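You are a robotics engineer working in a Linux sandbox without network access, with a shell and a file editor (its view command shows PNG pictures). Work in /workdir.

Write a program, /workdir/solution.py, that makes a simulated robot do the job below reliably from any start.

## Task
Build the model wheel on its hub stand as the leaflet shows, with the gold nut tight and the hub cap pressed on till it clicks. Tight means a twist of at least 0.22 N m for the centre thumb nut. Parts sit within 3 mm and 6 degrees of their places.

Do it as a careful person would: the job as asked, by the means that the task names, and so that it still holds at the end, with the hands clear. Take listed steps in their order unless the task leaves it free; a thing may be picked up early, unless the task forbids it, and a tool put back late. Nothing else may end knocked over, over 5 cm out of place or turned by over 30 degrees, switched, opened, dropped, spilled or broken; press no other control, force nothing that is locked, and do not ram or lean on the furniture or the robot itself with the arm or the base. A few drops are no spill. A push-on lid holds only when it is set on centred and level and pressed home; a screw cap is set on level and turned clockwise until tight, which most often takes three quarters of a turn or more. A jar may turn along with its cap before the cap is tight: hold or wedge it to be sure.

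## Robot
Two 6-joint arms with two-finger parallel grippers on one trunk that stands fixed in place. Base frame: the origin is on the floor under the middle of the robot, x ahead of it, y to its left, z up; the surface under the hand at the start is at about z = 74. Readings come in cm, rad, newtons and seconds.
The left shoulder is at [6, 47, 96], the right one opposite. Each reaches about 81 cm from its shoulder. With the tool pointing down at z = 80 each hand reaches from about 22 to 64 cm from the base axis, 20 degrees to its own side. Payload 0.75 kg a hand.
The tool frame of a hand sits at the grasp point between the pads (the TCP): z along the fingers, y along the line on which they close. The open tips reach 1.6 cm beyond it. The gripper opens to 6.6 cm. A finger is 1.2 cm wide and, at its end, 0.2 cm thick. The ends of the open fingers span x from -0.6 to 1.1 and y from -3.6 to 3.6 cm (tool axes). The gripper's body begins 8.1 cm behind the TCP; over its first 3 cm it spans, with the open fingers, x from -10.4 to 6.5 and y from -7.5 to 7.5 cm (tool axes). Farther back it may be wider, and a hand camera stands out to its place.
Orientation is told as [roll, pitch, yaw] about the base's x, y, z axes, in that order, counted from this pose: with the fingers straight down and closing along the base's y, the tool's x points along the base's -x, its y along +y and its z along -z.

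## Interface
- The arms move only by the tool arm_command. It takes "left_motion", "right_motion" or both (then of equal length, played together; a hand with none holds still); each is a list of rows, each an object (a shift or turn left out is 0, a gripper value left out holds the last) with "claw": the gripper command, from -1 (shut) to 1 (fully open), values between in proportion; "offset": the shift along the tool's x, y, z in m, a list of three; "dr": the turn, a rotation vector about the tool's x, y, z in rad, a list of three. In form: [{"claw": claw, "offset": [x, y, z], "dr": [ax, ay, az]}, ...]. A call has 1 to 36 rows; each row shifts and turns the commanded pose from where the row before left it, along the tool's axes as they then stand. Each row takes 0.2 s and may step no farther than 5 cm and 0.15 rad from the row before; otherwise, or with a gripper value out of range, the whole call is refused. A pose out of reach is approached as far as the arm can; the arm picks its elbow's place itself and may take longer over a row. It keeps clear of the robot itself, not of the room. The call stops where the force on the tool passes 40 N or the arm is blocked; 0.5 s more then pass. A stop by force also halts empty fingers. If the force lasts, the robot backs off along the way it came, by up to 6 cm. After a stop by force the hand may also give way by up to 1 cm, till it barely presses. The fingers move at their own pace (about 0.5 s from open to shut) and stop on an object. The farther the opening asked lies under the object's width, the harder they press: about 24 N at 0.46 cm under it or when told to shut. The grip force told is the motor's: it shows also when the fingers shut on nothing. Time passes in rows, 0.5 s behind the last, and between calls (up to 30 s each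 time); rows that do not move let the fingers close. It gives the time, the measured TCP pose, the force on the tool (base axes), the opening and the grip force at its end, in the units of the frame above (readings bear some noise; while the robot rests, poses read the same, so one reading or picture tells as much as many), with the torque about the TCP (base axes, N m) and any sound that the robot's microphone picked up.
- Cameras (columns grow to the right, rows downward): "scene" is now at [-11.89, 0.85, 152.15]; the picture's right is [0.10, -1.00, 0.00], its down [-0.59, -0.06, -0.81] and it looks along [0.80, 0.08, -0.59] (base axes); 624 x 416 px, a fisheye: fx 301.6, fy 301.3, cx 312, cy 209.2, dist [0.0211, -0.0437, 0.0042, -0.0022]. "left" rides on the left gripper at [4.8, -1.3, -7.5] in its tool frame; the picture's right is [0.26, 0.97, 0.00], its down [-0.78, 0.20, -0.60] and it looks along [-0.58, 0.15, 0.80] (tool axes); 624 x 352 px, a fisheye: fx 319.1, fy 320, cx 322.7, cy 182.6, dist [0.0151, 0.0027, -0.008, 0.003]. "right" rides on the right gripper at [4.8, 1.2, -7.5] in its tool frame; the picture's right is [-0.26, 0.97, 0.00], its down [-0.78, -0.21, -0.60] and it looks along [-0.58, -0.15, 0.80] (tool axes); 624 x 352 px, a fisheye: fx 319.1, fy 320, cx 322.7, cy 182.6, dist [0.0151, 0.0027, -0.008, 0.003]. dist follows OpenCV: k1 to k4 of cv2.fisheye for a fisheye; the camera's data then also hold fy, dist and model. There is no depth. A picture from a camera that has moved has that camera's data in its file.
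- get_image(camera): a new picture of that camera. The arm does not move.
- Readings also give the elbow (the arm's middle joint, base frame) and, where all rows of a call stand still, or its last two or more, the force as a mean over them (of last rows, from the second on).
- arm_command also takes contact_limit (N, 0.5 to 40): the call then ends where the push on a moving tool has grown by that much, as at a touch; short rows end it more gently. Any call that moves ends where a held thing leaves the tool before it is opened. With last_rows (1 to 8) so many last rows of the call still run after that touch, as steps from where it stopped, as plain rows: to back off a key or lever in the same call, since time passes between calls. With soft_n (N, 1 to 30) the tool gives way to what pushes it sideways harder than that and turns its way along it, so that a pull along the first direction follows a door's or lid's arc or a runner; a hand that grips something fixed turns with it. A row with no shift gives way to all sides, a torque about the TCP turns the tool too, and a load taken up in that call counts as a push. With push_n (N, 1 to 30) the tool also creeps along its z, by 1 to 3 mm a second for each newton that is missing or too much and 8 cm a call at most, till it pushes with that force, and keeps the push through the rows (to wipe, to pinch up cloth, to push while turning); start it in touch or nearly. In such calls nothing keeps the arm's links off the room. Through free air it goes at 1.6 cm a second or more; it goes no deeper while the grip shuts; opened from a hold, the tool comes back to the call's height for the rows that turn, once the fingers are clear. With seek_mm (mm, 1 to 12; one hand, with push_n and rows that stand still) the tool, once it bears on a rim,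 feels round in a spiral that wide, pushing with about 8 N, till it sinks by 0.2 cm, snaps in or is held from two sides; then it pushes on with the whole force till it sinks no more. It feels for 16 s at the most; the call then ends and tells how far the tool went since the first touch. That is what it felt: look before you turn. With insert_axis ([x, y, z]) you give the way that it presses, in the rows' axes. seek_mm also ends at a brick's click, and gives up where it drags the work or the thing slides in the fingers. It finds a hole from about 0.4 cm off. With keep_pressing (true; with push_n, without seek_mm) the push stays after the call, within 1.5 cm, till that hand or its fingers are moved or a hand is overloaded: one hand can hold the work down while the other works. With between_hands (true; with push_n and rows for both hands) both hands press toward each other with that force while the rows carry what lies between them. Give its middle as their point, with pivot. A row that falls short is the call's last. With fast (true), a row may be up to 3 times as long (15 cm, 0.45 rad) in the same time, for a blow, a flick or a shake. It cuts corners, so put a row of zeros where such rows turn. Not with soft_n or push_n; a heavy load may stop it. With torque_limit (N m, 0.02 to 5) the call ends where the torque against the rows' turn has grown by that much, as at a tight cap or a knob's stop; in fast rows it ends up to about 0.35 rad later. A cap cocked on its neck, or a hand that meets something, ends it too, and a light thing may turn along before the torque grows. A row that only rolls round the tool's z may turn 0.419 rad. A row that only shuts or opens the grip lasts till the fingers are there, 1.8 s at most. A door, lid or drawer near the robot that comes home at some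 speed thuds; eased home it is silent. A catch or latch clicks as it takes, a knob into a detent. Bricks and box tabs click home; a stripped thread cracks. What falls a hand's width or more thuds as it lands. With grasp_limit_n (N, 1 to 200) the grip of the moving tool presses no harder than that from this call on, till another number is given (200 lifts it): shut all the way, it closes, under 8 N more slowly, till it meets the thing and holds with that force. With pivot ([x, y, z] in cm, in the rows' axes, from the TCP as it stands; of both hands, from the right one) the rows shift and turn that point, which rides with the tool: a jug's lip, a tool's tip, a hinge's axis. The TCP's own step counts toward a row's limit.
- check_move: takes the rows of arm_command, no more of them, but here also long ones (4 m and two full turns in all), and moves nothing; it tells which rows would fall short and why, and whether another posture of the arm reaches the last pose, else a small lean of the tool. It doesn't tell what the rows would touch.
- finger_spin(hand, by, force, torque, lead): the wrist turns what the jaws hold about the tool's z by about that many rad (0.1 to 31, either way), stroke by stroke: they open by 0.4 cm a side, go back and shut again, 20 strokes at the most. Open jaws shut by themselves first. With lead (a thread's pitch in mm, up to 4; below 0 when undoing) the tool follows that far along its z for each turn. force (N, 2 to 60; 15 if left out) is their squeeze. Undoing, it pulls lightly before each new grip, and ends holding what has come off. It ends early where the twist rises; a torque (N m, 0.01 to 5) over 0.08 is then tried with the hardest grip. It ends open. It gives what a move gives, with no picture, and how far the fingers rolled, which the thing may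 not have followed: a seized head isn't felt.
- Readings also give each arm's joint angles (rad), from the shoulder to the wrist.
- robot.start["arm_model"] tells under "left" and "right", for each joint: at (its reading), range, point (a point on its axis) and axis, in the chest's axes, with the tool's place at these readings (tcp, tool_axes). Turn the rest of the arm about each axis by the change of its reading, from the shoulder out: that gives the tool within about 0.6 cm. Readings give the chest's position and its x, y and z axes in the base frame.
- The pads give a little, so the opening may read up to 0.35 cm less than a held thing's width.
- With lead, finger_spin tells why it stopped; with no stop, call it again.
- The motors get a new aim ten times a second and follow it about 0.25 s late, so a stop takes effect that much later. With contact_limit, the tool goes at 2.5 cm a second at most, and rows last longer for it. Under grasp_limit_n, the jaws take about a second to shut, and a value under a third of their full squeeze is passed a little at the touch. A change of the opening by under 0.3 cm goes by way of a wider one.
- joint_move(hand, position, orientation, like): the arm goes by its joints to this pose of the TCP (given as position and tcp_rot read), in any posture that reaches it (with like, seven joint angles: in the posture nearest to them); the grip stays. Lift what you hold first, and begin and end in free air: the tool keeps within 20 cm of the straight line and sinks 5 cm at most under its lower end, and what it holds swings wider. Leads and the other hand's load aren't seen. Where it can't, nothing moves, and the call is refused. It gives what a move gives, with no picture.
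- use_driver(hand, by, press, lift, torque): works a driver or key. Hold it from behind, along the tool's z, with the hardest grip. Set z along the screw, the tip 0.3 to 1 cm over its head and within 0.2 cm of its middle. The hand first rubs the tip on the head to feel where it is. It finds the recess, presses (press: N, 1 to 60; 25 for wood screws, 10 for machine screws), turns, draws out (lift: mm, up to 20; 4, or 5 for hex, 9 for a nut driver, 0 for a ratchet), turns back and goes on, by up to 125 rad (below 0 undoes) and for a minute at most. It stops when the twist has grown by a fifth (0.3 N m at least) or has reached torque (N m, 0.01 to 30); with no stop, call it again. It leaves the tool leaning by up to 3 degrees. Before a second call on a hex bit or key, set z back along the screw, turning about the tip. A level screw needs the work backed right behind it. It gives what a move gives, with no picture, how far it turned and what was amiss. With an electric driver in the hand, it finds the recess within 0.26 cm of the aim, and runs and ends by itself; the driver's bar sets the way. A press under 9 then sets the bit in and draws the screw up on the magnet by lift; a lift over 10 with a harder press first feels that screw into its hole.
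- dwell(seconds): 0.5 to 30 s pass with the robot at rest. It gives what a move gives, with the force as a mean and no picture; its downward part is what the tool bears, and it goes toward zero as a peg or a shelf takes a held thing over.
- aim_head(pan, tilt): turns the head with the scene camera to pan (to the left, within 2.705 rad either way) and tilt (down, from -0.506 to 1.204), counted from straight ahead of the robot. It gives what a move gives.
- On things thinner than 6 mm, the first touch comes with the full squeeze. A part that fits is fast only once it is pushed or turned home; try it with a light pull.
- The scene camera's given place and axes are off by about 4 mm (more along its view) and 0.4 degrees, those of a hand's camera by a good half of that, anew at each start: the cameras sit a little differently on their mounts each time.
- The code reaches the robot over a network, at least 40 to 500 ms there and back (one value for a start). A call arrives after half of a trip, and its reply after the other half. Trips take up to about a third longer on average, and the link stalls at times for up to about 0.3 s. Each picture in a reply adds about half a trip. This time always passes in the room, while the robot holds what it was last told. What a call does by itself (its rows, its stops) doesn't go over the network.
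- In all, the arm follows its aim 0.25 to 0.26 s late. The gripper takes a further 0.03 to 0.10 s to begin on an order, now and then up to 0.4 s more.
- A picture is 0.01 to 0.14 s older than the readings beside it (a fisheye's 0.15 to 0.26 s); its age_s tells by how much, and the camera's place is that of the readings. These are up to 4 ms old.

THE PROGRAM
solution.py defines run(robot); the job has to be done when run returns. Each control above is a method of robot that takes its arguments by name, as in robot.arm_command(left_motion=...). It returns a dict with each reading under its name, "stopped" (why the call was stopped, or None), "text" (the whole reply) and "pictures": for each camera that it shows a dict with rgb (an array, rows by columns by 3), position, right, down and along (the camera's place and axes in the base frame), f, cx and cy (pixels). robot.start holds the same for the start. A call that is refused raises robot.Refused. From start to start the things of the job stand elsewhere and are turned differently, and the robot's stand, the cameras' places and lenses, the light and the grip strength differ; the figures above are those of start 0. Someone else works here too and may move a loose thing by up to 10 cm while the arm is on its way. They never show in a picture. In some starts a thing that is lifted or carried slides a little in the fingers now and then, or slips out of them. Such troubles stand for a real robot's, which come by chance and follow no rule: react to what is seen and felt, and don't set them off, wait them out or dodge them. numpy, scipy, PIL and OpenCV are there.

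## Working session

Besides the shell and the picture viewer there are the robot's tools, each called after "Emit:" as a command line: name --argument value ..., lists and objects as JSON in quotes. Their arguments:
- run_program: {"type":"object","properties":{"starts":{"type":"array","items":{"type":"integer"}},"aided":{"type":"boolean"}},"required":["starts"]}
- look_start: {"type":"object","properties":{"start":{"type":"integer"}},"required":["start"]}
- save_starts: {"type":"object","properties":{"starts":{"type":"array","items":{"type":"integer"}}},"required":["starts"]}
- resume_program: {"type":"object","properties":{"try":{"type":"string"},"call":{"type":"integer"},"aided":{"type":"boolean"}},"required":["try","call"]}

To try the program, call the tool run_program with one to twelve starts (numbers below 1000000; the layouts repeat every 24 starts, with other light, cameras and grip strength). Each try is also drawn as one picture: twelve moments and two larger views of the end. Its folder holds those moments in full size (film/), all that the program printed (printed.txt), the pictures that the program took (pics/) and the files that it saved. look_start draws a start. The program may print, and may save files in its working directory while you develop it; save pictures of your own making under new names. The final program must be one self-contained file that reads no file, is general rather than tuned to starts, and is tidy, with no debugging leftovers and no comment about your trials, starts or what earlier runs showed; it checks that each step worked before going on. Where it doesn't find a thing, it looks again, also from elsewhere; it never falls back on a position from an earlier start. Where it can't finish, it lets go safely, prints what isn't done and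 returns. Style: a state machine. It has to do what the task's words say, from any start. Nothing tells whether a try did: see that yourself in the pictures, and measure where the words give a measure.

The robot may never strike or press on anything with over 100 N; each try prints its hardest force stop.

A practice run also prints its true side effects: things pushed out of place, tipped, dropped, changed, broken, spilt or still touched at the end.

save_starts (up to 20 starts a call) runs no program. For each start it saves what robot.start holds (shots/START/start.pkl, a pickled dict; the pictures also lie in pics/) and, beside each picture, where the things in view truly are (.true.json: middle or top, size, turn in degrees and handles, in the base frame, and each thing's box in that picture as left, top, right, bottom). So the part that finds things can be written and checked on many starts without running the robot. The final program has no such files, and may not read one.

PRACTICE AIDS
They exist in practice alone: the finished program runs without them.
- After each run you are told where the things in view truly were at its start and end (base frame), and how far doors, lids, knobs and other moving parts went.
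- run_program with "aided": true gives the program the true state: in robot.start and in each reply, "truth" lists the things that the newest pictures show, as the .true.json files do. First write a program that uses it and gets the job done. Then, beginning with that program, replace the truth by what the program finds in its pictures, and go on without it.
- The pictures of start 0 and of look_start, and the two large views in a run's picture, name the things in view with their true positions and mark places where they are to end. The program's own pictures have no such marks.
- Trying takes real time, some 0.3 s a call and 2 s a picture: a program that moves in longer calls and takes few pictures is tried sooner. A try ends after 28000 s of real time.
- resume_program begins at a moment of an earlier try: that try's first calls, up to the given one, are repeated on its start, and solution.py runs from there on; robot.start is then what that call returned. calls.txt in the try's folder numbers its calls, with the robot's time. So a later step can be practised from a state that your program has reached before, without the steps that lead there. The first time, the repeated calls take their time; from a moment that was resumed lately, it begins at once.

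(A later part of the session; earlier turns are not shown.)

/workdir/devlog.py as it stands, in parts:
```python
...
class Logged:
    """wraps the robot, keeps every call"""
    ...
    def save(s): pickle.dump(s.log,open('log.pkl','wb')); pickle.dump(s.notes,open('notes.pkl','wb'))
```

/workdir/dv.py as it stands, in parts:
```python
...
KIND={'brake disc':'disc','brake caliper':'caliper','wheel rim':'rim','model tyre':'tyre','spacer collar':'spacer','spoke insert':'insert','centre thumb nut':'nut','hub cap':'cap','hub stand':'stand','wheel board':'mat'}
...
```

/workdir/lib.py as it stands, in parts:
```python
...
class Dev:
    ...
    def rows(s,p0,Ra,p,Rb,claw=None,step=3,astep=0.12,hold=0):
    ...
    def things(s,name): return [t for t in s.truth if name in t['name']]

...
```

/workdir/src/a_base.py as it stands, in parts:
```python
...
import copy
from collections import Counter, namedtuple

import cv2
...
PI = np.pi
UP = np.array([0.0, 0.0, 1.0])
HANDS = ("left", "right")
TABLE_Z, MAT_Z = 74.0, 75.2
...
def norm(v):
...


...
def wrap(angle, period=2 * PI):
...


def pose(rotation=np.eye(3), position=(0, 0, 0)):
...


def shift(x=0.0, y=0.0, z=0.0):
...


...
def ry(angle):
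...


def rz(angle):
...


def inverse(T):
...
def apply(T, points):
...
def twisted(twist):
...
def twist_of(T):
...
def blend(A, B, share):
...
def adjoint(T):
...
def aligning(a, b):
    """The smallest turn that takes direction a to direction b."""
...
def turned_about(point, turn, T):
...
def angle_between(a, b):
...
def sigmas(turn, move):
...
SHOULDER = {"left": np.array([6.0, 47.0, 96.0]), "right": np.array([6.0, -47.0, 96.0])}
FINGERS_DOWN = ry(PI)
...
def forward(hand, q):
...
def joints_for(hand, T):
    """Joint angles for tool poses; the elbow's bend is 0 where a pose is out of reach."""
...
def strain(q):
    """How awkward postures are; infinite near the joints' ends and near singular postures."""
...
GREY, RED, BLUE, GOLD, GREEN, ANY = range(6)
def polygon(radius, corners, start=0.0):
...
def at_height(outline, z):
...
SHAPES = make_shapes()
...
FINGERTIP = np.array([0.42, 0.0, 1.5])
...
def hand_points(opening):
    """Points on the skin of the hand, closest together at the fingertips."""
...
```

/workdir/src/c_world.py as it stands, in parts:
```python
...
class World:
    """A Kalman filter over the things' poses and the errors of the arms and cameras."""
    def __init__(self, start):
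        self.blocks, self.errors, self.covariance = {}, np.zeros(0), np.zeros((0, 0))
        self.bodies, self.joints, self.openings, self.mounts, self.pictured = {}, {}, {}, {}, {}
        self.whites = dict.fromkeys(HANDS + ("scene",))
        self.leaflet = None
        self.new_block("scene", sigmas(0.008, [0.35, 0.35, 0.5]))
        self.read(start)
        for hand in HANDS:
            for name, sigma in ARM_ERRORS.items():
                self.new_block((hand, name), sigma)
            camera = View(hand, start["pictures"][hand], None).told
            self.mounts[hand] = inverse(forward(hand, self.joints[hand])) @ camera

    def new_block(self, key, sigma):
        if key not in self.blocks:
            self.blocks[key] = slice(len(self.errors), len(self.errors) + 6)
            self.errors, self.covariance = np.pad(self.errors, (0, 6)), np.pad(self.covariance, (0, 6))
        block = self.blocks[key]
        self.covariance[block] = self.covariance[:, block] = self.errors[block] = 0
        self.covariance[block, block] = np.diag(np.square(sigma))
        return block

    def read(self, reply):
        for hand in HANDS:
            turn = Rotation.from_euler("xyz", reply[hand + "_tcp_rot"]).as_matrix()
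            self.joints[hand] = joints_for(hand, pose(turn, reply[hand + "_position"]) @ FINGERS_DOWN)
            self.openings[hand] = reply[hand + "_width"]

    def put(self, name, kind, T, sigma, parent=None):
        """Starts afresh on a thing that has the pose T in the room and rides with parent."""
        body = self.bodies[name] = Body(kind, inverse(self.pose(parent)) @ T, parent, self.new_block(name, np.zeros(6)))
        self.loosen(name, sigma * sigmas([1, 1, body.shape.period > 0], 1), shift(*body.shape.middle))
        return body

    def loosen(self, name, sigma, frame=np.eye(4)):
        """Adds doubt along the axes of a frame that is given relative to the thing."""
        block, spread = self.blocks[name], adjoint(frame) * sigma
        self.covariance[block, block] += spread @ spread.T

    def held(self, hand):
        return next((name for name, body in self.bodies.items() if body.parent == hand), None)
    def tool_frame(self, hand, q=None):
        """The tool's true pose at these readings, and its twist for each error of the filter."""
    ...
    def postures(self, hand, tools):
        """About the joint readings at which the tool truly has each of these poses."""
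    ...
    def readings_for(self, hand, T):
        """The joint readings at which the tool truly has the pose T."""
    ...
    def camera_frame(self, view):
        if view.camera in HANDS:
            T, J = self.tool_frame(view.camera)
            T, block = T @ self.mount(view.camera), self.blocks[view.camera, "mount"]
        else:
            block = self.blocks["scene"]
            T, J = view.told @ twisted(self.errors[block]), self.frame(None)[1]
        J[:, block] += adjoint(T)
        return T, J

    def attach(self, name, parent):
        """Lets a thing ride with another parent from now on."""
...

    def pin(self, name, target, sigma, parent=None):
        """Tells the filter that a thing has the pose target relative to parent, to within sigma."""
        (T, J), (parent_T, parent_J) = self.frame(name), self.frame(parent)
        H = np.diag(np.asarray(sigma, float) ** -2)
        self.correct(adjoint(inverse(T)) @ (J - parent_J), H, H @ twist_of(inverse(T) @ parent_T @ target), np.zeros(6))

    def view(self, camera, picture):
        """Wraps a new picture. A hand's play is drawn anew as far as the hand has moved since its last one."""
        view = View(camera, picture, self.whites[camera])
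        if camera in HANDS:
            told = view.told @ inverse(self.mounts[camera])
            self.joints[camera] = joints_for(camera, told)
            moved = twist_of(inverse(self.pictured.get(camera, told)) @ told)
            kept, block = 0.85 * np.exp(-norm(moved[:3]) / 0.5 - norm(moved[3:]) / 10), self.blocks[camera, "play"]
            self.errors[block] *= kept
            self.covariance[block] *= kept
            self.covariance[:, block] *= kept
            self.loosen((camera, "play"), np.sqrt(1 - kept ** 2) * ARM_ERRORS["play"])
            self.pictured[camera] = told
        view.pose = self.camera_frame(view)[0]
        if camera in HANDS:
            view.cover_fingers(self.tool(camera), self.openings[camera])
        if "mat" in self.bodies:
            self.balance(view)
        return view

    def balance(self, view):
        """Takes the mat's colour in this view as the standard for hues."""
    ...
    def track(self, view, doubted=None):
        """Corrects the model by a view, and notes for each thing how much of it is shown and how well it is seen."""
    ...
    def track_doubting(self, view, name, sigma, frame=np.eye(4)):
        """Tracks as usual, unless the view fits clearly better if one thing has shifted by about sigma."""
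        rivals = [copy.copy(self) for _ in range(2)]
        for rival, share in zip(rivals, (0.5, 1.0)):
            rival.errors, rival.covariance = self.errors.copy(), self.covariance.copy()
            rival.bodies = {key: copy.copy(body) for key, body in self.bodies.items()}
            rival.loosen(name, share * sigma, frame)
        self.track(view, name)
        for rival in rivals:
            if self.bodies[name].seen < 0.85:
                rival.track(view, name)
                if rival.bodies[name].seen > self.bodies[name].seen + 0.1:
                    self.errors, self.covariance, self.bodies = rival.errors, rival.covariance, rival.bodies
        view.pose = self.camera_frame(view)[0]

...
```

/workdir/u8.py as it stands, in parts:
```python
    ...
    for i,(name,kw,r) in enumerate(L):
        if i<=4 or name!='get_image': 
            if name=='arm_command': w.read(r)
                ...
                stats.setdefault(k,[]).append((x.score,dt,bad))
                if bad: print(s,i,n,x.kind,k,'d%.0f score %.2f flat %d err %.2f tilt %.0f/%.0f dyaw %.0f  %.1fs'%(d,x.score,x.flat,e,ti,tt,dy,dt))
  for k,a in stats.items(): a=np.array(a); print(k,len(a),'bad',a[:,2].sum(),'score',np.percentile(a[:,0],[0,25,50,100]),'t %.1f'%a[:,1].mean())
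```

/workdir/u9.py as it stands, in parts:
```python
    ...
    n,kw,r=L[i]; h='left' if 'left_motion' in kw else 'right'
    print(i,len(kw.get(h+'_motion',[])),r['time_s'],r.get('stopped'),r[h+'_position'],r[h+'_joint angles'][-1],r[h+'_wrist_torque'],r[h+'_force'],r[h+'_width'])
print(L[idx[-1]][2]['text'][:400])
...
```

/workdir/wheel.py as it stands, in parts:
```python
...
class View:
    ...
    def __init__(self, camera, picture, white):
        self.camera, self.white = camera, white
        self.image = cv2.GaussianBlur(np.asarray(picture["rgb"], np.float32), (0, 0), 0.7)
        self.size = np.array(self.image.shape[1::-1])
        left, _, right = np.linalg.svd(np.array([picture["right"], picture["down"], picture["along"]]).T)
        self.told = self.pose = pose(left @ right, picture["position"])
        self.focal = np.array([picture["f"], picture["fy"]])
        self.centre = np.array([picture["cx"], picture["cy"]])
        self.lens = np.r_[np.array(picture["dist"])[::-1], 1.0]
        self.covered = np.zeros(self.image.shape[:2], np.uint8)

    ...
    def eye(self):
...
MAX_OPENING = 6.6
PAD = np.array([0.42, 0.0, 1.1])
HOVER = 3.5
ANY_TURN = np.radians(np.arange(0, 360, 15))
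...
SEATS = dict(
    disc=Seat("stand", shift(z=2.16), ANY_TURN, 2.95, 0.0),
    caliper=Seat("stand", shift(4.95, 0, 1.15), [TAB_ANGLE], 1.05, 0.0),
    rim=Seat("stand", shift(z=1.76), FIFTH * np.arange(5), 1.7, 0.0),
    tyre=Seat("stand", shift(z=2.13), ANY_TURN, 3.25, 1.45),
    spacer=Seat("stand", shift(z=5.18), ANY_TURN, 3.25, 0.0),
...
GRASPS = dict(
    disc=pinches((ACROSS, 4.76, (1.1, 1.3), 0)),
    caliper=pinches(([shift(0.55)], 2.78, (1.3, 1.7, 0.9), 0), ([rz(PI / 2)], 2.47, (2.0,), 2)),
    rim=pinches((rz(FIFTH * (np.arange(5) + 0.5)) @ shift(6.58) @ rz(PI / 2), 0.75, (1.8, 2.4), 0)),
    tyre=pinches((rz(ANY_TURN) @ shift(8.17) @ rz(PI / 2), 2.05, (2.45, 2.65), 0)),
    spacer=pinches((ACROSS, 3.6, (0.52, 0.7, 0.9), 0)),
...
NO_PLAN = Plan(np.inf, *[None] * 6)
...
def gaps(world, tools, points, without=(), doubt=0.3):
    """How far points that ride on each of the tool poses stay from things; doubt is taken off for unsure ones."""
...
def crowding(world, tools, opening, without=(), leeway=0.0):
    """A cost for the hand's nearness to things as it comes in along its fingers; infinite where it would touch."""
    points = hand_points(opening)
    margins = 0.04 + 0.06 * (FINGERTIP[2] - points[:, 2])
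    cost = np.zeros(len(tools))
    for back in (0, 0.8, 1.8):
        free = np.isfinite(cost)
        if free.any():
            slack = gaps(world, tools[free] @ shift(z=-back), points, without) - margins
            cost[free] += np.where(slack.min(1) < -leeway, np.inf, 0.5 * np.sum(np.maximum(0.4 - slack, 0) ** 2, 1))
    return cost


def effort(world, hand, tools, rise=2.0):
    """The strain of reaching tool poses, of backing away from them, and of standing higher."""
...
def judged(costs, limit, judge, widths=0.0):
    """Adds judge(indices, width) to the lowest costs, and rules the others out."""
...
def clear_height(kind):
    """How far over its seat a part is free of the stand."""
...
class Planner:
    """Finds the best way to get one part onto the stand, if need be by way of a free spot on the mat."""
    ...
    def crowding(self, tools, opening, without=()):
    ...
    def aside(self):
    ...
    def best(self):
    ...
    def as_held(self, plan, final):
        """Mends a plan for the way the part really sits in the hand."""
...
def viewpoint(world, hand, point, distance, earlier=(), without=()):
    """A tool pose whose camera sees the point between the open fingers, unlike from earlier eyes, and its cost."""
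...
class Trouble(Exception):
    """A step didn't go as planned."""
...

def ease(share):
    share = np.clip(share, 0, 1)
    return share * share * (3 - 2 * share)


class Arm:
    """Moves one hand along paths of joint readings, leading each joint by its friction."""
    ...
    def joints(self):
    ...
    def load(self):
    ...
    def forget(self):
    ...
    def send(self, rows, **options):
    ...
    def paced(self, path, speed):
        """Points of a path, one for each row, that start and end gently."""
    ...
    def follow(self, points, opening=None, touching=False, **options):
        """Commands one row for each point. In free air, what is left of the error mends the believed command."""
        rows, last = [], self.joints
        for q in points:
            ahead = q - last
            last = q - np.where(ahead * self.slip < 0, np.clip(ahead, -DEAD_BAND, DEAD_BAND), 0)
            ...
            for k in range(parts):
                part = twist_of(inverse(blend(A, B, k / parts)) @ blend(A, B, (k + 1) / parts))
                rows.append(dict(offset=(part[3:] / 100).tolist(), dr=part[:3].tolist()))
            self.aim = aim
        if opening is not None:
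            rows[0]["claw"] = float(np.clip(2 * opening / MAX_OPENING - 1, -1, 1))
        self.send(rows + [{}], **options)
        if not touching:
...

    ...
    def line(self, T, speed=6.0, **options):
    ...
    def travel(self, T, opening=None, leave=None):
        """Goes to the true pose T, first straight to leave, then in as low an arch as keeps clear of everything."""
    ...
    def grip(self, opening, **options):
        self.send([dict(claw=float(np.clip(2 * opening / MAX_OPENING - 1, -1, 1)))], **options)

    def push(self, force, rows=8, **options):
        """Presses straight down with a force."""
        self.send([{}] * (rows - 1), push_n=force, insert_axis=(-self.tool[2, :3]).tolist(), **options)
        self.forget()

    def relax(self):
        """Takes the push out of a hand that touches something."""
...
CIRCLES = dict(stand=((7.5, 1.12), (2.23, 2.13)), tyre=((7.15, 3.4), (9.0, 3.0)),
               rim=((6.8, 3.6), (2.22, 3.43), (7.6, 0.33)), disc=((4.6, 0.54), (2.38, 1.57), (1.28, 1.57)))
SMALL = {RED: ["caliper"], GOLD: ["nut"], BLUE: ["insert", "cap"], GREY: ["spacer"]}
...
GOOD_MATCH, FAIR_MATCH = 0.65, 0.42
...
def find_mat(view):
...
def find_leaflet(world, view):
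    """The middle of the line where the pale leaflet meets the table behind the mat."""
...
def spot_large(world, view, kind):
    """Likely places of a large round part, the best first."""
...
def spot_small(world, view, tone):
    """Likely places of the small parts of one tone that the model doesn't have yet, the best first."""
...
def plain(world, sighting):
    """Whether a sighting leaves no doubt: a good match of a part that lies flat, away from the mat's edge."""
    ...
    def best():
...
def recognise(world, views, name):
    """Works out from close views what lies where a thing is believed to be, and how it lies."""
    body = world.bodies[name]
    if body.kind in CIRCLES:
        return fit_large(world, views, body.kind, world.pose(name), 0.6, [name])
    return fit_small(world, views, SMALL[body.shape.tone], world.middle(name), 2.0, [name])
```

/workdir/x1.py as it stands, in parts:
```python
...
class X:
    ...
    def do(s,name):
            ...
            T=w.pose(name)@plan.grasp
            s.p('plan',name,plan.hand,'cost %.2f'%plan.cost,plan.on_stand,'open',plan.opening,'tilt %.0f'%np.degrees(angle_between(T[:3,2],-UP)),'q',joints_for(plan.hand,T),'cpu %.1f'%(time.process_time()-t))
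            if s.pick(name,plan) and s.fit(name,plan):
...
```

```bash
cd /workdir && python - <<'E'
p='src/c_world.py'; s=open(p).read()
s=s.replace('''        rivals = [copy.copy(self) for _ in range(2)]
        for rival, share in zip(rivals, (0.5, 1.0)):
            rival.errors, rival.covariance = self.errors.copy(), self.covariance.copy()
            rival.bodies = {key: copy.copy(body) for key, body in self.bodies.items()}
            rival.loosen(name, share * sigma, frame)
        self.track(view, name)
        for rival in rivals:
            if self.bodies[name].seen < 0.85:
''','''        rivals = {share: self.copy() for share in (0.4, 1.0)}
        self.track(view, name)
        for share, rival in rivals.items():
            if self.bodies[name].seen < 0.8:
                rival.loosen(name, share * sigma, frame)
''')
s=s.replace('''    def new_block(''','''    def copy(self):
        other = copy.copy(self)
        other.blocks, other.errors, other.covariance = dict(self.blocks), self.errors.copy(), self.covariance.copy()
        other.bodies = {name: copy.copy(body) for name, body in self.bodies.items()}
        return other

    def new_block(''')
s=s.replace('''        block, spread = self.blocks[name], adjoint(frame) * sigma
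''','''        block, spread = self.blocks[name], adjoint(frame) * sigma
        if name in self.bodies and not self.bodies[name].shape.period:
            spread[2] = 0
''')
s=s.replace("self.loosen(name, sigma * sigmas([1, 1, body.shape.period > 0], 1), shift(*body.shape.middle))","self.loosen(name, sigma, shift(*body.shape.middle))")
s=s.replace('''            T, J = self.tool_frame(view.camera)
''','''            T, J = self.tool_frame(view.camera, view.joints)
''')
s=s.replace("            self.joints[camera] = joints_for(camera, told)\n","            view.joints = self.joints[camera] = joints_for(camera, told)\n")
i=s.index("    def pin("); j=s.index("    def view(")
s=s[:i]+s[j:]
open(p,'w').write(s)
p='src/b_vision.py'; s=open(p).read()
s=s.replace("self.camera, self.white = camera, white","self.camera, self.white, self.joints = camera, white, None")
open(p,'w').write(s)
p='src/d_plan.py'; s=open(p).read()
s=s.replace("for back in (0, 0.8, 1.8):","for back in (0, 0.8, 1.8, HOVER):")
open(p,'w').write(s)
p='src/f_find.py'; s=open(p).read()
s=s.replace('''    body = world.bodies[name]
    if body.kind in CIRCLES:
        return fit_large''','''    body = world.bodies[name]
    for view in views:
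        view.pose = world.camera_frame(view)[0]
    if body.kind in CIRCLES:
        return fit_large''')
open(p,'w').write(s)
p='src/e_arm.py'; s=open(p).read()
s=s.replace('''    def push(self''','''    def strain_toward(self, T):
        """Shifts the command by the step from the tool to the pose T, whether or not the tool can follow."""
        step = inverse(self.tool) @ T
        self.aim = joints_for(self.hand, forward(self.hand, self.aim) @ step)
        self.send([row_for(step), {}, {}, {}])

    def push(self''')
s=s.replace('''                part = twist_of(inverse(blend(A, B, k / parts)) @ blend(A, B, (k + 1) / parts))
                rows.append(dict(offset=(part[3:] / 100).tolist(), dr=part[:3].tolist()))
''','''                rows.append(row_for(inverse(blend(A, B, k / parts)) @ blend(A, B, (k + 1) / parts)))
''')
s=s.replace('''def ease(share)''','''def row_for(step):
    twist = twist_of(step)
    return dict(offset=(twist[3:] / 100).tolist(), dr=twist[:3].tolist())


def claw_for(opening):
    return float(np.clip(2 * opening / MAX_OPENING - 1, -1, 1))


def ease(share)''')
s=s.replace("float(np.clip(2 * opening / MAX_OPENING - 1, -1, 1))\n        self.send(rows","claw_for(opening)\n        self.send(rows").replace("dict(claw=float(np.clip(2 * opening / MAX_OPENING - 1, -1, 1)))","dict(claw=claw_for(opening))")
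s=s.replace('''    def push(self, force, rows=8, **options):
        """Presses straight down with a force."""
        self.send([{}] * (rows - 1), push_n=force, insert_axis=(-self.tool[2, :3]).tolist(), **options)
        self.forget()
''','''    def push(self, force, rows, **options):
        """Presses straight down with a force."""
        with suppress(Stopped):
            self.send([{}] * rows, push_n=force, insert_axis=(-self.tool[2, :3]).tolist(), **options)
        self.forget()
''')
open(p,'w').write(s)
p='src/a_base.py'; s=open(p).read()
s=s.replace("from collections import Counter, namedtuple","from collections import Counter, namedtuple\nfrom contextlib import suppress")
open(p,'w').write(s)
E
cat > src/g_job.py <<'E'
# ------------------------------------------------------------------------------------------------ job

STEPS = ("disc", "caliper", "rim", "tyre", "spacer", "nut") + 5 * ("insert",) + ("cap",)
NEEDED = Counter(STEPS + ("stand",))
PARKING = {hand: shift(33, SHOULDER[hand][1], 108) @ FINGERS_DOWN for hand in HANDS}
HEAD_AIMS = ((0.0, 0.9), (0.05, 1.0))
SWEEP = np.array([(x, y, 1.2) for x in (-12, 13) for y in (0, -21, 21, -42, 42)])
NUDGES = np.r_[np.zeros((2, 2)), polygon(0.13, 6)[[0, 3, 1, 4, 2, 5]]]
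THREAD_LEAD = 0.2
TIGHTENING = 0.36  # N m as read at the wrist, which leaves room for its friction over the 0.22 asked
WRIST_STIFFNESS = 10.0  # N m per rad
MOST_SETBACKS = 9


class Job:
    """The state machine: each state is a method that does one thing, checks it and returns the next state."""

    def __init__(self, robot):
        self.robot, self.world = robot, World(robot.start)
        self.arms = {hand: Arm(robot, self.world, hand) for hand in HANDS}
        self.arm = self.name = self.planner = self.plan = None
        self.built, self.reachable, self.misleading = [], set(), []
        self.setbacks, self.failures = Counter(), Counter()
        self.searches = self.reviews = self.clicks = 0
        self.last_place = np.zeros(3)
        self.held_width = self.twist = 0.0
        self.clicked = self.quitting = False

    def run(self):
        state = self.search
        while state:
            state = self.advance(state)

    def advance(self, state):
        try:
            return state()
        except (Trouble, self.robot.Refused) as trouble:
            print(f"{state.__name__}: {trouble}")
            self.setbacks[len(self.built)] += 1
            self.failures[self.name] += 1
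            excess = self.setbacks[len(self.built)] - MOST_SETBACKS
            self.quitting |= excess >= 0
            return self.recover if excess < 3 else self.finish

    # Helpers

    @property
    def body(self):
        return self.world.bodies[self.name]

    @property
    def seat(self):
        return SEATS[self.body.kind]

    def remaining(self):
        return list((Counter(STEPS) - Counter(self.world.bodies[name].kind for name in self.built)).elements())

    def loose(self):
        return [name for name, body in self.world.bodies.items() if body.kind in SEATS and name not in self.built]

    def open_turns(self):
        """The turns about the axle at which a seat is still free for the part."""
        taken = [self.misfit(name)[0] for name in self.built if self.world.bodies[name].kind == self.body.kind]
        return [turn for turn in self.seat.turns if not any(np.allclose(rz(turn) @ self.seat.place, T) for T in taken)]

    def misfit(self, name):
        """A part's nearest seat, and the part's shift and angle from it."""
        body = self.world.bodies[name]
        seat = SEATS[body.kind]
        T = inverse(self.world.pose(seat.base)) @ self.world.pose(name)
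        yaw = np.arctan2(T[1, 0] - T[0, 1], T[0, 0] + T[1, 1])
        target = rz(yaw if seat.turns is ANY_TURN else min(seat.turns, key=lambda turn: abs(wrap(turn - yaw)))) @ seat.place
        return target, T[:3, 3] - target[:3, 3], norm(twist_of(inverse(target) @ T)[:3])

    def seated(self):
        _, offset, angle = self.misfit(self.name)
        return norm(offset[:2]) < 0.3 and abs(offset[2]) < 0.25 and angle < 0.09

    def engaged(self):
        """Whether the part is at least on its way down to its seat."""
        _, offset, angle = self.misfit(self.name)
        return norm(offset[:2]) < 0.7 and -0.5 < offset[2] < self.seat.entry + 0.7 and angle < 0.35

    def park(self, arm):
        if norm(twist_of(inverse(PARKING[arm.hand]) @ arm.tool)) > 4:
            arm.travel(PARKING[arm.hand], MAX_OPENING)

    def use(self, hand):
        if self.arm not in (None, self.arms[hand]):
            self.park(self.arm)
        self.arm = self.arms[hand]
        return self.arm

    def picture(self, camera):
        return self.world.view(camera, self.robot.get_image(camera=camera)["pictures"][camera])

    def look(self, doubt=None, frame=np.eye(4)):
        """Corrects the model by the working hand's camera; with a doubt, the part may have shifted by that much."""
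        view = self.picture(self.arm.hand)
        if doubt is None:
            self.world.track(view)
        else:
            self.world.track_doubting(view, self.name, doubt, frame)
        return view

    def go_and_face(self, point, distance, earlier=(), without=()):
        """Brings a hand's camera to face a point: the better hand, or the same one again for another view."""
        hands = [self.arm.hand] if earlier else HANDS
        options = {hand: viewpoint(self.world, hand, point, distance, [view.eye for view in earlier], without) for hand in hands}
        hand = min(hands, key=lambda h: options[h][1] + 0.02 * norm(point - SHOULDER[h]) - 0.5 * (self.arms[h] is self.arm))
        if not np.isfinite(options[hand][1]):
            raise Trouble("no camera can be brought to the place")
        self.use(hand).travel(options[hand][0], MAX_OPENING)

    def face_part(self, earlier):
        self.go_and_face(self.world.middle(self.name), 17 + self.body.shape.radius, earlier, [self.name])

    def add_missing(self, view):
        """Takes the likeliest sightings of things that the model lacks into it, as unsure things."""
        world = self.world
        for kinds in [[kind] for kind in CIRCLES] + list(SMALL.values()):
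            lacking = NEEDED - Counter(body.kind for body in world.bodies.values())
            count, large = sum(lacking[kind] for kind in kinds), kinds[0] in CIRCLES
            if not count:
                continue
            found = spot_large(world, view, kinds[0]) if large else spot_small(world, view, SHAPES[kinds[0]].tone)
            found = [s._replace(score=s.score - 0.25 * sum(kind in kinds and norm(s.pose[:3, 3] - place) < 3
                                                           for kind, place in self.misleading)) for s in found]
            for sighting in sorted(found, key=lambda s: -s.score)[:count]:
                if sighting.score > (FAIR_MATCH if large else 0.25):
                    name = sighting.kind + "+" * sum(key.startswith(sighting.kind) for key in world.bodies)
                    while name in world.bodies:
                        name += "+"
                    level = sigmas([0.003, 0.003, 0.05], [0.3, 0.3, 0.02])
                    world.put(name, sighting.kind, sighting.pose, level if name == "stand" else sigmas(0.03 if large else 0.15, 0.35), "mat")

    def forget_part(self):
        self.last_place = self.world.middle(self.name)
        self.reachable.discard(self.name)
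        del self.world.bodies[self.name]

    def holding(self):
        return self.arm.opening > self.held_width - min(0.6 * self.held_width, 1.2)

    def check_load(self):
        """Makes sure that the part is still in the fingers, and sees how it sits there now."""
        if not self.holding():
            raise Trouble(f"the {self.body.kind} has left the fingers")
        pad = inverse(self.body.local) @ shift(*PAD)
        self.world.loosen(self.name, sigmas([0.004, 0.012, 0.006], [0.025, 0.01, 0.025]), pad)
        self.look(sigmas([0.04, 0.2, 0.06], [0.35, 0.04, 0.35]), pad)

    def carrying_to(self, T):
        return T @ inverse(self.body.local)

    def over_seat(self, height, nudge=(0, 0)):
        return self.carrying_to(self.world.pose(self.seat.base) @ shift(*nudge, height) @ self.plan.target)

    def offset(self):
        return apply(inverse(self.world.pose(self.seat.base)), self.world.pose(self.name)[:3, 3]) - self.plan.target[:3, 3]

    def lifted(self):
        """The tool's pose straight above, where what it holds is off the ground or off the stand."""
        near = norm((self.world.pose(self.name) - self.world.pose("stand"))[:2, 3]) < 7.5
        rise = clear_height(self.body.kind) - self.misfit(self.name)[1][2] if near else 0
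        return shift(z=max(rise, 2.0)) @ self.arm.tool

    def let_go(self, parent):
        arm = self.arm
        self.world.attach(self.name, parent)
        arm.grip(self.plan.width + 0.7)
        arm.line(arm.tool @ shift(z=-HOVER))

    def about_axle(self, angle, rise=0.0):
        stand = self.world.pose("stand")
        return stand @ shift(z=rise) @ rz(angle) @ inverse(stand)

    def room_to_turn(self, T, direction):
        """How far the hand can turn about the axle from the pose T."""
        angles = np.arange(0, 4.4, 0.05)
        q = self.world.postures(self.arm.hand, self.about_axle(direction * angles) @ T)
        free = np.isfinite(strain(q)) & np.r_[True, abs(np.diff(q, axis=0)).max(1) < 0.2]
        free[:3] = True
        return angles[np.argmin(np.r_[free, False]) - 1]

    def swing(self, T, angle, rise=0.0, **options):
        """Takes the hand round the axle from the pose T."""
        arm = self.arm
        tools = [self.about_axle(share * angle, share * rise) @ T for share in np.linspace(0, 1, 30)]
        path = np.array([arm.joints] + [self.world.readings_for(arm.hand, tool) for tool in tools])
        arm.follow(arm.paced(path, 20), **options)

    # States

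    def search(self):
        """Looks for what is missing: over the whole table with the head, then part by part with the hands."""
        world = self.world
        round_, turn = divmod(self.searches, len(HEAD_AIMS) + len(SWEEP))
        self.searches += 1
        if round_ > 1:
            print(f"the {self.remaining()[0] if 'stand' in world.bodies else 'stand'} wasn't found")
            return self.finish
        if turn < len(HEAD_AIMS) or "mat" not in world.bodies:
            for arm in sorted(self.arms.values(), key=lambda arm: arm is not self.arm):
                self.park(arm)
            pan, tilt = HEAD_AIMS[turn % len(HEAD_AIMS)]
            self.robot.aim_head(pan=pan + (0.4 * np.sin(turn) if turn >= len(HEAD_AIMS) else 0), tilt=tilt)
            view = self.picture("scene")
            if "mat" not in world.bodies:
                T = find_mat(view)
                if T is None:
                    return self.search
                world.put("mat", "mat", T, sigmas([0.001, 0.001, 0.03], [1, 1, 0.02])).sure = True
            world.track(view)
            world.balance(view)
            if world.leaflet is None:
                world.leaflet = find_leaflet(world, view)
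        else:
            points = apply(world.pose("mat"), SWEEP)
            self.go_and_face(points[np.argsort(norm(points - self.last_place))[turn - len(HEAD_AIMS)]], 28)
            view = self.look()
        self.add_missing(view)
        return self.choose

    def choose(self):
        """Decides which part to deal with next."""
        bodies = self.world.bodies
        if self.quitting:
            return self.finish
        if "stand" not in bodies:
            return self.search
        if not bodies["stand"].sure:
            self.name = "stand"
            return self.inspect
        if not self.remaining():
            return self.review if self.reviews < 2 else self.finish
        kind = self.remaining()[0]
        for self.name in set(self.loose()) - self.reachable if kind == "rim" else ():
            if self.body.kind not in CIRCLES and norm((self.world.pose(self.name) - self.world.pose("stand"))[:2, 3]) < 17:
                return self.make_way if self.body.sure else self.inspect
        names = [name for name in self.loose() if bodies[name].kind == kind]
        names = names or [name for name in self.loose() if not bodies[name].sure and {kind, bodies[name].kind} == set(SMALL[BLUE])]
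        if not names:
            return self.search
        self.name = min(names, key=lambda name: (bodies[name].parent == "mat", self.failures[name] // 2, not bodies[name].sure))
        return self.prepare if self.body.sure else self.inspect

    def inspect(self):
        """Looks closely at a thing, from several sides if need be, until it is clear how it lies."""
        world, views = self.world, []
        for _ in range(3):
            self.face_part(views)
            views.append(self.look())
            sighting = recognise(world, views[-2:], self.name)
            if len(views) > 1 and sighting.score > FAIR_MATCH or plain(world, sighting) and sighting.kind not in ("stand", "cap"):
                sigma = sigmas([0.003, 0.003, 0.04], [0.25, 0.25, 0.02]) if sighting.flat else sigmas(0.04, 0.2)
                world.put(self.name, sighting.kind, sighting.pose, sigma, self.body.parent).sure = True
                world.track(views[-1], self.name)
                return self.choose
            if len(views) > 1 and sighting.score < 0.25:
                break
        self.misleading.append((self.body.kind, world.pose(self.name)[:3, 3]))
        kind = self.body.kind
        self.forget_part()
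        print(f"inspect: no {kind} at the place where it was believed to be")
        return self.search

    def make_way(self):
        """Moves a part aside if the finished wheel would shut it in."""
        later = self.world.copy()
        for kind in ("rim", "tyre"):
            later.put(kind, kind, later.pose("stand") @ SEATS[kind].place, np.zeros(6)).sure = True
        self.reachable.add(self.name)
        self.planner = Planner(later, self.name, self.seat.turns)
        if self.planner.best().cost < 6:
            return self.choose
        self.planner.world = self.world
        self.plan = self.planner.aside()
        return self.pick if np.isfinite(self.plan.cost) else self.choose

    def prepare(self):
        """Plans the way of the part to its seat."""
        world, kind = self.world, self.body.kind
        if self.seated() and {"nut": self.twist > 0, "cap": self.clicked}.get(kind, True):
            return self.accept
        if kind in ("tyre", "cap") and self.engaged() and self.misfit(self.name)[1][2] < self.seat.entry - 0.4:
            return self.tamp
        for leeway in (0.0, 0.15):
            self.planner = Planner(world, self.name, self.open_turns(), leeway)
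            self.plan = self.planner.best()
            if np.isfinite(self.plan.cost):
                return self.pick
            for name in self.loose():
                if not world.bodies[name].sure and norm(world.middle(name) - world.middle(self.name)) < 7 + world.bodies[name].shape.radius:
                    self.name = name
                    return self.inspect
        self.body.sure = False
        raise Trouble(f"no way to take the {kind}")

    def pick(self):
        """Looks once more from just above the part, takes it and checks the grip."""
        world, plan = self.world, self.plan
        arm = self.use(plan.hand)

        def tool(back=0.0):
            return world.pose(self.name) @ plan.grasp @ shift(z=-back)

        roomy = gaps(world, tool(HOVER)[None], hand_points(MAX_OPENING)).min() > 0.6
        arm.travel(tool(HOVER), MAX_OPENING if roomy else plan.opening)
        self.look(sigmas(0.08, 0.5))
        if self.body.seen < FAIR_MATCH or np.isinf(crowding(world, tool()[None], plan.opening, (), self.planner.leeway + 0.2)):
            self.body.sure = False
            raise Trouble(f"the {self.body.kind} doesn't lie as it did")
        arm.line(tool(1.5), opening=plan.opening)
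        for _ in range(2):
            arm.line(tool(), 3, touching=True)
            miss = norm(apply(arm.tool, PAD) - apply(tool(), PAD))
            if not 0.1 < miss < 0.4:
                break
        if miss > 0.4:
            self.body.sure = False
            raise Trouble(f"the fingers met something over the {self.body.kind}")
        arm.grip(0)
        self.held_width, self.clicks = arm.opening, arm.heard
        if abs(arm.opening - plan.width + 0.1) > 0.36:
            self.body.sure = False
            raise Trouble(f"the grip on the {self.body.kind} is {arm.opening:.1f} cm wide")
        pinch = inverse(arm.tool) @ tool()
        middle = apply(pinch, PAD)
        centred = shift(y=-middle[1]) @ turned_about(middle, aligning(pinch[:3, 1], [0, 1, 0]), pinch)
        world.put(self.name, self.body.kind, arm.tool @ centred @ inverse(plan.grasp), np.zeros(6), plan.hand).sure = True
        world.loosen(self.name, sigmas([0.02, 0.03, 0.03], [0.08, 0.05, 0.08]), plan.grasp @ shift(*PAD))
        if plan.final and self.engaged():
            self.plan = plan._replace(target=self.misfit(self.name)[0])
            return self.fit
        return self.carry

    def carry(self):
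        """Takes the part to just over its target, and changes the target if the part has slid too far for it."""
        world, arm, plan = self.world, self.arm, self.plan
        leave = self.lifted()
        for _ in range(2):
            above = self.over_seat(clear_height(self.body.kind)) if plan.final else self.carrying_to(shift(z=1.5) @ plan.target)
            arm.travel(above, leave=leave)
            self.check_load()
            there = self.over_seat(self.seat.rest) if plan.final else self.carrying_to(plan.target)
            if np.isfinite(strain(world.postures(arm.hand, there)) + crowding(world, there[None], arm.opening, [self.name], 0.25)):
                return self.fit if plan.final else self.set_down
            leave, plan = None, self.planner.as_held(plan, plan.final)
            if not np.isfinite(plan.cost):
                break
            self.plan = plan
        raise Trouble(f"the {self.body.kind} sits badly in the fingers")

    def set_down(self):
        arm = self.arm
        arm.line(self.carrying_to(shift(z=0.5) @ self.plan.target))
        arm.line(self.carrying_to(shift(z=-0.15) @ self.plan.target), 3, touching=True)
        arm.relax()
        self.let_go("mat")
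        shape = self.body.shape
        upright = shift(*self.world.middle(self.name)[:2], MAT_Z) @ aligning(self.plan.target[:3, 2], UP) @ pose(self.plan.target[:3, :3])
        self.world.put(self.name, self.body.kind, upright @ shift(*-shape.middle[:2]), sigmas(0.03 if shape.radius > 4 else 0.15, 0.35), "mat")
        return self.choose

    def fit(self):
        """Lowers the part onto its seat. Where it catches, it is lifted, looked at and tried a little to one side."""
        arm, seat, kind = self.arm, self.seat, self.body.kind
        bottom = seat.rest - (0.0 if kind == "tyre" else 0.4)
        for nudge in (*NUDGES, None):
            if self.offset()[2] < seat.rest + (0.45 if seat.rest else 0.27):
                return {"nut": self.screw, "cap": self.press}.get(kind, self.release)
            if nudge is None:
                break
            if self.offset()[2] < seat.entry + 0.6:
                arm.line(shift(z=seat.entry + 1.0 - self.offset()[2]) @ arm.tool)
            arm.line(self.over_seat(seat.entry + 0.7, nudge), 4)
            self.check_load()
            for height in seat.entry + np.array([0.45, 0.35, 0.25]):
                arm.line(self.over_seat(height, nudge), 3)
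                if norm(self.offset()[:2] - nudge) < 0.05:
                    break
            while height > bottom and self.offset()[2] < height + 0.45:
                height = max(height - 0.9, bottom)
                arm.line(self.over_seat(height, nudge), 2.5, touching=True)
            if nudge is NUDGES[-1] or np.array_equal(nudge, NUDGES[-1]):
                arm.push(8, 3, seek_mm=3)
            self.check_load()
        raise Trouble(f"the {kind} doesn't go home")

    def screw(self):
        """Turns the nut down its thread, stroke by stroke, until it resists."""
        world, arm = self.world, self.arm
        for _ in range(40):
            angle = self.room_to_turn(arm.tool, -1)
            if angle > 0.3:
                try:
                    self.swing(shift(z=-0.12) @ arm.tool, -angle, -THREAD_LEAD * angle / (2 * PI), touching=True, torque_limit=0.2)
                except Stopped:
                    if "torque" not in str(arm.reply["stopped"]):
                        raise
                    return self.tighten
            self.regrip()
        raise Trouble("the nut doesn't get tight")

    def regrip(self):
        """Lets go of the nut, turns the hand back and takes the nut by two other flats."""
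        world, arm = self.world, self.arm
        if not self.holding():
            raise Trouble("the nut has left the fingers")
        arm.relax()
        target, offset, _ = self.misfit(self.name)
        flats = rz(np.arctan2(*(world.pose("stand")[:3, :2].T @ arm.tool[:3, 1])[::-1]) - PI / 12)
        world.put(self.name, "nut", world.pose("stand") @ shift(z=offset[2]) @ flats @ self.seat.place,
                  sigmas([0.005, 0.005, 0.05], [0.02, 0.02, 0.1]), "stand").sure = True
        arm.grip(self.plan.width + 1.0)
        self.look()
        tools = world.pose(self.name) @ GRASPS["nut"].tools
        alike = norm(Rotation.from_matrix(tools[:, :3, :3] @ arm.tool[:3, :3].T).as_rotvec())
        start = tools[np.argmin(alike + 0.1 * GRASPS["nut"].costs)]
        angle = self.room_to_turn(start, 1) // (PI / 6) * PI / 6
        self.swing(start, angle)
        self.look()
        goal = self.about_axle(angle) @ world.pose(self.name) @ GRASPS["nut"].tools[np.argmin(alike + 0.1 * GRASPS["nut"].costs)]
        if norm(apply(goal, PAD) - apply(arm.tool, PAD)) > 0.1:
            arm.line(goal, 3)
        arm.grip(0)
        world.attach(self.name, arm.hand)

    def tighten(self):
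        """Builds up the twist in small steps while reading it, and lets go once it is enough."""
        arm, start = self.arm, self.arm.tool
        for _ in range(30):
            arm.strain_toward(self.about_axle(-0.01 - max(TIGHTENING + 0.1 - self.resistance(), 0) / WRIST_STIFFNESS) @ arm.tool)
            if self.resistance() > TIGHTENING:
                if self.offset()[2] > 0.4:
                    raise Trouble("the nut binds before it is down")
                self.twist = self.resistance()
                return self.release
            if norm(twist_of(inverse(start) @ arm.tool)[:3]) > 0.25:
                break
        if self.room_to_turn(arm.tool, -1) < 0.6:
            self.regrip()
        self.failures["strokes"] += 1
        if self.failures["strokes"] > 25:
            raise Trouble("the nut doesn't get tight")
        return self.screw if self.resistance() < 0.15 else self.tighten

    def resistance(self):
        """The torque with which the work resists a clockwise turn of the wrist."""
        return -np.dot(self.arm.reply[self.arm.hand + "_wrist_torque"], forward(self.arm.hand, self.arm.joints)[:3, 2])

    def press(self):
        """Presses the held cap on, ever harder, until it clicks."""
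        for force in (10, 18, 26):
            if self.arm.heard == self.clicks:
                self.arm.push(force, 12)
        self.clicked = self.arm.heard > self.clicks
        return self.release

    def tamp(self):
        """Presses a part that stands proud home with the shut fingertips, at its highest place."""
        world, kind = self.world, self.body.kind
        rim = apply(world.pose(self.name), at_height(polygon(8.1, 24), 3.4) if kind == "tyre" else [[0, 0, 1.57]])
        spot = rim[rim[:, 2].argmax()]
        turns = (rz(ANY_TURN)[:, None] @ ry(np.radians(np.arange(-45, 46, 7.5)))).reshape(-1, 4, 4)
        tools = shift(*spot) @ turns @ FINGERS_DOWN @ shift(*-FINGERTIP)
        costs = {hand: judged(effort(world, hand, tools) + 4 * (1 + tools[:, 2, 2]), 40,
                              lambda i, _: crowding(world, shift(z=0.4) @ tools[i], 0, [self.name])) for hand in HANDS}
        hand = min(HANDS, key=lambda h: costs[h].min())
        if np.isinf(costs[hand].min()):
            raise Trouble(f"no way to press on the {kind}")
        arm, grip = self.use(hand), inverse(world.pose(self.name)) @ tools[costs[hand].argmin()]
        arm.travel(world.pose(self.name) @ grip @ shift(z=-HOVER), MAX_OPENING)
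        self.look()
        arm.line(shift(z=1.0) @ world.pose(self.name) @ grip, opening=0)
        arm.line(world.pose(self.name) @ grip, 3, touching=True)
        clicks = arm.heard
        for force in (12,) if kind == "tyre" else (15, 28):
            if arm.heard == clicks:
                arm.push(force, 14)
        self.clicked |= kind == "cap" and arm.heard > clicks
        arm.line(shift(z=2.5) @ arm.tool)
        self.plan = NO_PLAN._replace(target=self.misfit(self.name)[0])
        return self.verify

    def release(self):
        if self.body.kind != "nut":
            self.arm.relax()
        self.plan = self.plan._replace(target=self.misfit(self.name)[0])
        self.let_go(self.seat.base)
        return self.verify

    def verify(self):
        """Sees whether the part sits on its seat now."""
        world, kind, views = self.world, self.body.kind, []
        play = 0.13 if kind in ("tyre", "insert", "caliper") else 0.05
        world.put(self.name, kind, world.pose(self.seat.base) @ self.plan.target,
                  sigmas([0.008, 0.008, 0.03], [play, play, 0.05]), self.seat.base).sure = True
        for _ in range(2):
            self.face_part(views)
            views.append(self.look(sigmas([0.8 / (self.body.shape.radius + 4)] * 3, [0.25, 0.25, 0.7])))
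            if self.body.seen > FAIR_MATCH and self.seated() and (kind != "cap" or self.clicked):
                return self.accept
        self.body.sure = self.body.seen > FAIR_MATCH
        raise Trouble(f"the {kind} isn't home")

    def accept(self):
        self.world.attach(self.name, self.seat.base)
        self.built.append(self.name)
        self.searches = 0
        return self.choose

    def review(self):
        """Looks the finished wheel over from two sides, and takes up again what is no longer in its place."""
        world, views = self.world, []
        self.reviews += 1
        doubtful = {name for name in self.built if world.bodies[name].kind in ("tyre", "insert", "cap")}
        while doubtful and len(views) < 2:
            self.go_and_face(apply(world.pose("stand"), 6 * UP), 24, views, self.built + ["stand"])
            views.append(self.look())
            doubtful = {name for name in doubtful if world.bodies[name].seen < 0.35}
        for name in doubtful:
            self.built.remove(name)
            world.bodies[name].sure = False
        return self.choose if doubtful else self.finish

    def recover(self):
        """Gets the hand clear after a setback; a part that it still holds is put down to be taken afresh."""
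        world, arm = self.world, self.arm
        if arm is None:
            return self.choose if "mat" in world.bodies else self.search
        if arm.load:
            arm.grip(0)
            if not self.holding():
                self.forget_part()
                self.searches = 0
            elif self.body.kind == "nut" and self.engaged() and self.misfit(self.name)[1][2] < self.seat.rest + 0.4:
                self.body.sure = False
                self.let_go("stand")
            else:
                plan = self.planner.as_held(self.plan, False)
                if not np.isfinite(plan.cost):
                    raise Trouble(f"no place to put the {self.body.kind} down")
                self.plan = plan
                return self.carry
        if gaps(world, arm.tool[None], hand_points(arm.opening)).min() < 1.5:
            arm.grip(max(arm.opening, min(arm.opening + 0.7, self.plan.opening or 0) if self.plan else 0))
            arm.line(arm.tool @ shift(z=-HOVER))
        return self.choose

    def finish(self):
        """Lets go of anything still held as low as it can, takes the hands away and reports."""
        for arm in sorted(self.arms.values(), key=lambda arm: arm is not self.arm):
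            if arm.load:
                with suppress(Trouble, self.robot.Refused):
                    arm.push(3, 36)
                    self.let_go("mat")
            with suppress(Trouble, self.robot.Refused):
                self.park(arm)
        if self.remaining():
            print("Not done:", ", ".join(self.remaining()))
        else:
            print(f"The wheel is built; the nut was tightened with {self.twist:.2f} N m and the cap clicked.")


def run(robot):
    Job(robot).run()
E
cat > dev.py <<'E'
# dev wrapper: logs everything, compares with truth when aided
from dv import *
from devlog import Logged
import wheel, traceback, builtins
STD=('left_','right_','time_s','chest','head','left joints','right joints','taken')
class Dev(Job):
    def __init__(s,rb):
        super().__init__(rb); s.truth=[]; s.f=open('dev.txt','w'); s.said=0
    def p(s,*a): print('%d %.0f'%(len(s.robot.log)-1,s.robot.t),*a,file=s.f,flush=True)
    def extras(s):
        for i in range(s.said,len(s.robot.log)):
            for l in s.robot.log[i][2].get('text','').split('\n'):
                if i and l.strip() and not l.startswith(STD): print('   #%d'%i,l[:170],file=s.f,flush=True)
        s.said=len(s.robot.log)
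    def terr(s,name):
        w=s.world
        if name not in w.bodies: return ''
        b=w.bodies[name]; m=w.middle(name); T=w.pose(name); out='%s %s seen %.2f shown %.2f tilt %.0f'%(b.kind,m,b.seen,b.shown,np.degrees(angle_between(T[:3,2],UP)))
        c=[t for t in s.truth if KIND.get(t['name'])==b.kind]
        if c:
            t=min(c,key=lambda t:norm(np.array(t['centre'])-m)); per=b.shape.period
            out+='/%.0f err %s'%(t['tilt'],m-t['centre'])+(' dyaw %.0f'%np.degrees(wrap(np.arctan2(T[1,0],T[0,0])-np.radians(t['yaw']),per)) if per else '')
        return out
    def picture(s,c):
        v=super().picture(c); s.truth=s.robot.log[-1][2].get('truth') or []; s.pend=(len(s.robot.log)-1,c,v); return v
    def note(s):
        i,c,v=s.pend; w=s.world
        s.robot.notes.append((i,c,v.pose,v.white,b'',w.tool(c) if c in HANDS else None,w.openings.get(c),{n:(b.kind,w.pose(n),b.seen,b.shown) for n,b in w.bodies.items()}))
    def look(s,*a):
        v=super().look(*a); s.note(); s.extras(); x=''
        if s.name in s.world.bodies and s.body.kind in SEATS and s.seat.base in s.world.bodies:
            _,o,an=s.misfit(s.name)
            if norm(o[:2])<1.5: x=' off %s %.0f w %.2f'%(o,np.degrees(an),s.arm.opening)
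        s.p('    look',s.terr(s.name)+x); return v
    def add_missing(s,v):
        old=set(s.world.bodies); super().add_missing(v); s.note()
        for n in set(s.world.bodies)-old:
            if len(old)>2: s.p('    new',s.terr(n))
    def resistance(s):
        r=super().resistance(); i=len(s.robot.log)
        if getattr(s,'ri',0)!=i: s.ri=i; s.p('    twist %.2f q6 %.3f'%(r,s.arm.joints[5]))
        return r
    def advance(s,state):
        if state.__name__ in('prepare','screw','fit','search','review') :
            d={k:v for k,v in s.__dict__.items() if k not in('f','robot','pend','planner')}
            for a in s.arms.values(): a.robot=None
            sh={n:b.shape for n,b in s.world.bodies.items()}
            for b in s.world.bodies.values(): b.shape=None
            s.robot.states.append((len(s.robot.log)-1,state.__name__,pickle.dumps(d)))
            for n,b in s.world.bodies.items(): b.shape=sh[n]
            for a in s.arms.values(): a.robot=s.robot
        t=time.process_time(); nxt=super().advance(state); s.extras(); n=state.__name__; x=''
        if n in('prepare','make_way') and nxt==s.pick:
            P=s.plan; T=s.world.pose(s.name)@P.grasp; x='%s cost %.1f final %d open %.1f tilt %.0f pitch %.0f'%(P.hand,P.cost,P.final,P.opening,np.degrees(angle_between(T[:3,2],-UP)),np.degrees(angle_between(P.grasp[:3,2],-UP)))
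        if n=='inspect': x=s.terr(s.name)
        if n=='pick': x='w %.2f'%s.arm.opening
        if n not in('choose',): s.p(n,s.name,x,'cpu %.1f'%(time.process_time()-t))
        return nxt
def restore(job,run,call):
    st=[x for x in pickle.load(open(f'/workdir/runs/{run}/states.pkl','rb')) if x[0]==call][0]
    job.__dict__.update(pickle.loads(st[2])); job.said=0
    for a in job.arms.values(): a.robot=job.robot
    for b in job.world.bodies.values(): b.shape=SHAPES[b.kind]
    if st[1] in('fit','screw'): job.planner=Planner(job.world,job.name,job.open_turns())
    return getattr(job,st[1])
def run(robot,resume=None):
    rb=Logged(robot); rb.states=[]
    if resume: rb.start=load(resume[0])[0][2]
    job=Dev(rb)
    wheel.print=lambda *a: (job.p('!!',*a),builtins.print(*a) if a[0].startswith(('Not','The')) else None)
    rec=wheel.recognise
    def recognise(w,views,name):
        x=rec(w,views,name); job.p('    rec',x.kind,'%.2f'%x.score,'flat' if x.flat else 'tilt %.0f'%np.degrees(angle_between(x.pose[:3,2],UP))); return x
    wheel.recognise=recognise
    try:
        state=restore(job,*resume) if resume else job.search
        while state: state=job.advance(state)
    except Exception as e: job.p(traceback.format_exc()); print('failed',repr(e))
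    finally: rb.save(); pickle.dump(rb.states,open('states.pkl','wb'))
E
./build.sh; cat > solution.py <<'E'
import sys; sys.path.insert(0,'/workdir')
from dev import run
E
cat > u10.py <<'E'
# dry run against a crude stand-in that replays pictures, to catch slips of the pen
from dev import *
L=load('008_start32')
class R:
    start=L[0][2]; Refused=ValueError
    def __init__(s): s.T={h:pose(Rotation.from_euler('xyz',s.start[h+'_tcp_rot']).as_matrix(),s.start[h+'_position'])@FINGERS_DOWN for h in HANDS}; s.w={h:6.6 for h in HANDS}; s.n=0
    def rep(s):
        r=dict(stopped=None,text='',time_s=0)
        for h in HANDS: r.update({h+'_position':s.T[h][:3,3],h+'_tcp_rot':Rotation.from_matrix((s.T[h]@FINGERS_DOWN)[:3,:3]).as_euler('xyz'),h+'_width':s.w[h],h+'_wrist_torque':[0,0,.2]})
        return r
    def arm_command(s,**k):
        for h in HANDS:
            for r in k.get(h+'_motion',[]):
                s.T[h]=s.T[h]@twisted(np.r_[r.get('dr',[0,0,0]),100*np.array(r.get('offset',[0,0,0]))])
                if 'claw' in r: s.w[h]=3.3*(r['claw']+1)
        return s.rep()
    def aim_head(s,**k): return s.rep()
    def get_image(s,camera):
        s.n+=1
        if s.n>6: raise KeyError
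        return L[4][2] if camera=='scene' else [r for n,k,r in L if n=='get_image' and k['camera']==camera][0]
os.makedirs('/tmp/d',exist_ok=True); os.chdir('/tmp/d'); run(R()); print(open('dev.txt').read()[-2500:])
E
python u10.py
```

```text
failed KeyError()
k stand [42.02  0.4  79.38] seen 0.87 shown 0.53 tilt 0/0 err [ 0.52 -0.1  -0.02] dyaw 0
6 0     rec stand 0.87 flat
8 0     look stand [41.99  0.37 79.38] seen 0.89 shown 0.60 tilt 0/0 err [ 0.49 -0.13 -0.02] dyaw 0
8 0     rec stand 0.88 flat
8 0 inspect stand stand [41.98  0.34 79.39] seen 0.89 shown 0.60 tilt 0/0 err [ 0.48 -0.16 -0.01] dyaw 0 cpu 1.8
10 0     look disc [52.45 18.87 76.02] seen 0.89 shown 0.88 tilt 1/0 err [ 0.45 -0.13  0.02]
10 0     rec disc 0.89 flat
10 0 inspect disc disc [52.45 18.87 75.99] seen 0.89 shown 0.88 tilt 0/0 err [ 0.45 -0.13 -0.01] cpu 0.4
10 0 prepare disc left cost 0.3 final 1 open 6.6 tilt 8 pitch 8 cpu 1.1
12 0     look disc [52.44 18.86 75.99] seen 0.89 shown 0.87 tilt 0/0 err [ 0.44 -0.14 -0.01]
15 0 !! pick: the grip on the disc is 0.0 cm wide
15 0 pick disc w 0.00 cpu 0.2
17 0 recover disc  cpu 0.0
19 0     look disc [52.43 18.86 75.99] seen 0.89 shown 0.87 tilt 0/0 err [ 0.43 -0.14 -0.01]
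19 0     rec disc 0.89 flat
19 0 inspect disc disc [52.43 18.86 75.99] seen 0.89 shown 0.88 tilt 0/0 err [ 0.43 -0.14 -0.01] cpu 0.3
19 0 prepare disc left cost 0.3 final 1 open 6.6 tilt 8 pitch 8 cpu 1.1
20 0 Traceback (most recent call last):
  File "/workdir/dev.py", line 77, in run
    while state: state=job.advance(state)
                       ~~~~~~~~~~~^^^^^^^
  File "/workdir/dev.py", line 52, in advance
    t=time.process_time(); nxt=super().advance(state); s.extras(); n=state.__name__; x=''
                               ~~~~~~~~~~~~~~~^^^^^^^
  File "/workdir/wheel.py", line 1553, in advance
    return state()
  File "/workdir/wheel.py", line 1827, in pick
    self.look(sigmas(0.08, 0.5))
    ~~~~~~~~~^^^^^^^^^^^^^^^^^^^
  File "/workdir/dev.py", line 30, in look
    v=super().look(*a); s.note(); s.extras(); x=''
  File "/workdir/wheel.py", line 1616, in look
    view = self.picture(self.arm.hand)
  File "/workdir/dev.py", line 25, in picture
    v=super().picture(c); s.truth=s.robot.log[-1][2].get('truth') or []; s.pend=(len(s.robot.log)-1,c,v); return v
  File "/workdir/wheel.py", line 1612, in picture
    return self.world.view(camera, self.robot.get_image(camera=camera)["pictures"][camera])
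                                   ~~~~~~~~~~~~~~~~~~~~^^^^^^^^^^^^^^^
  File "/workdir/devlog.py", line 8, in call
    r=getattr(s.rb,name)(**kw); s.log.append((name,kw,r)); s.t=r.get('time_s',s.t); return r
  File "/workdir/u10.py", line 20, in get_image
    if s.n>6: raise KeyError
              ^^^^^^^^^^^^^^
KeyError
```

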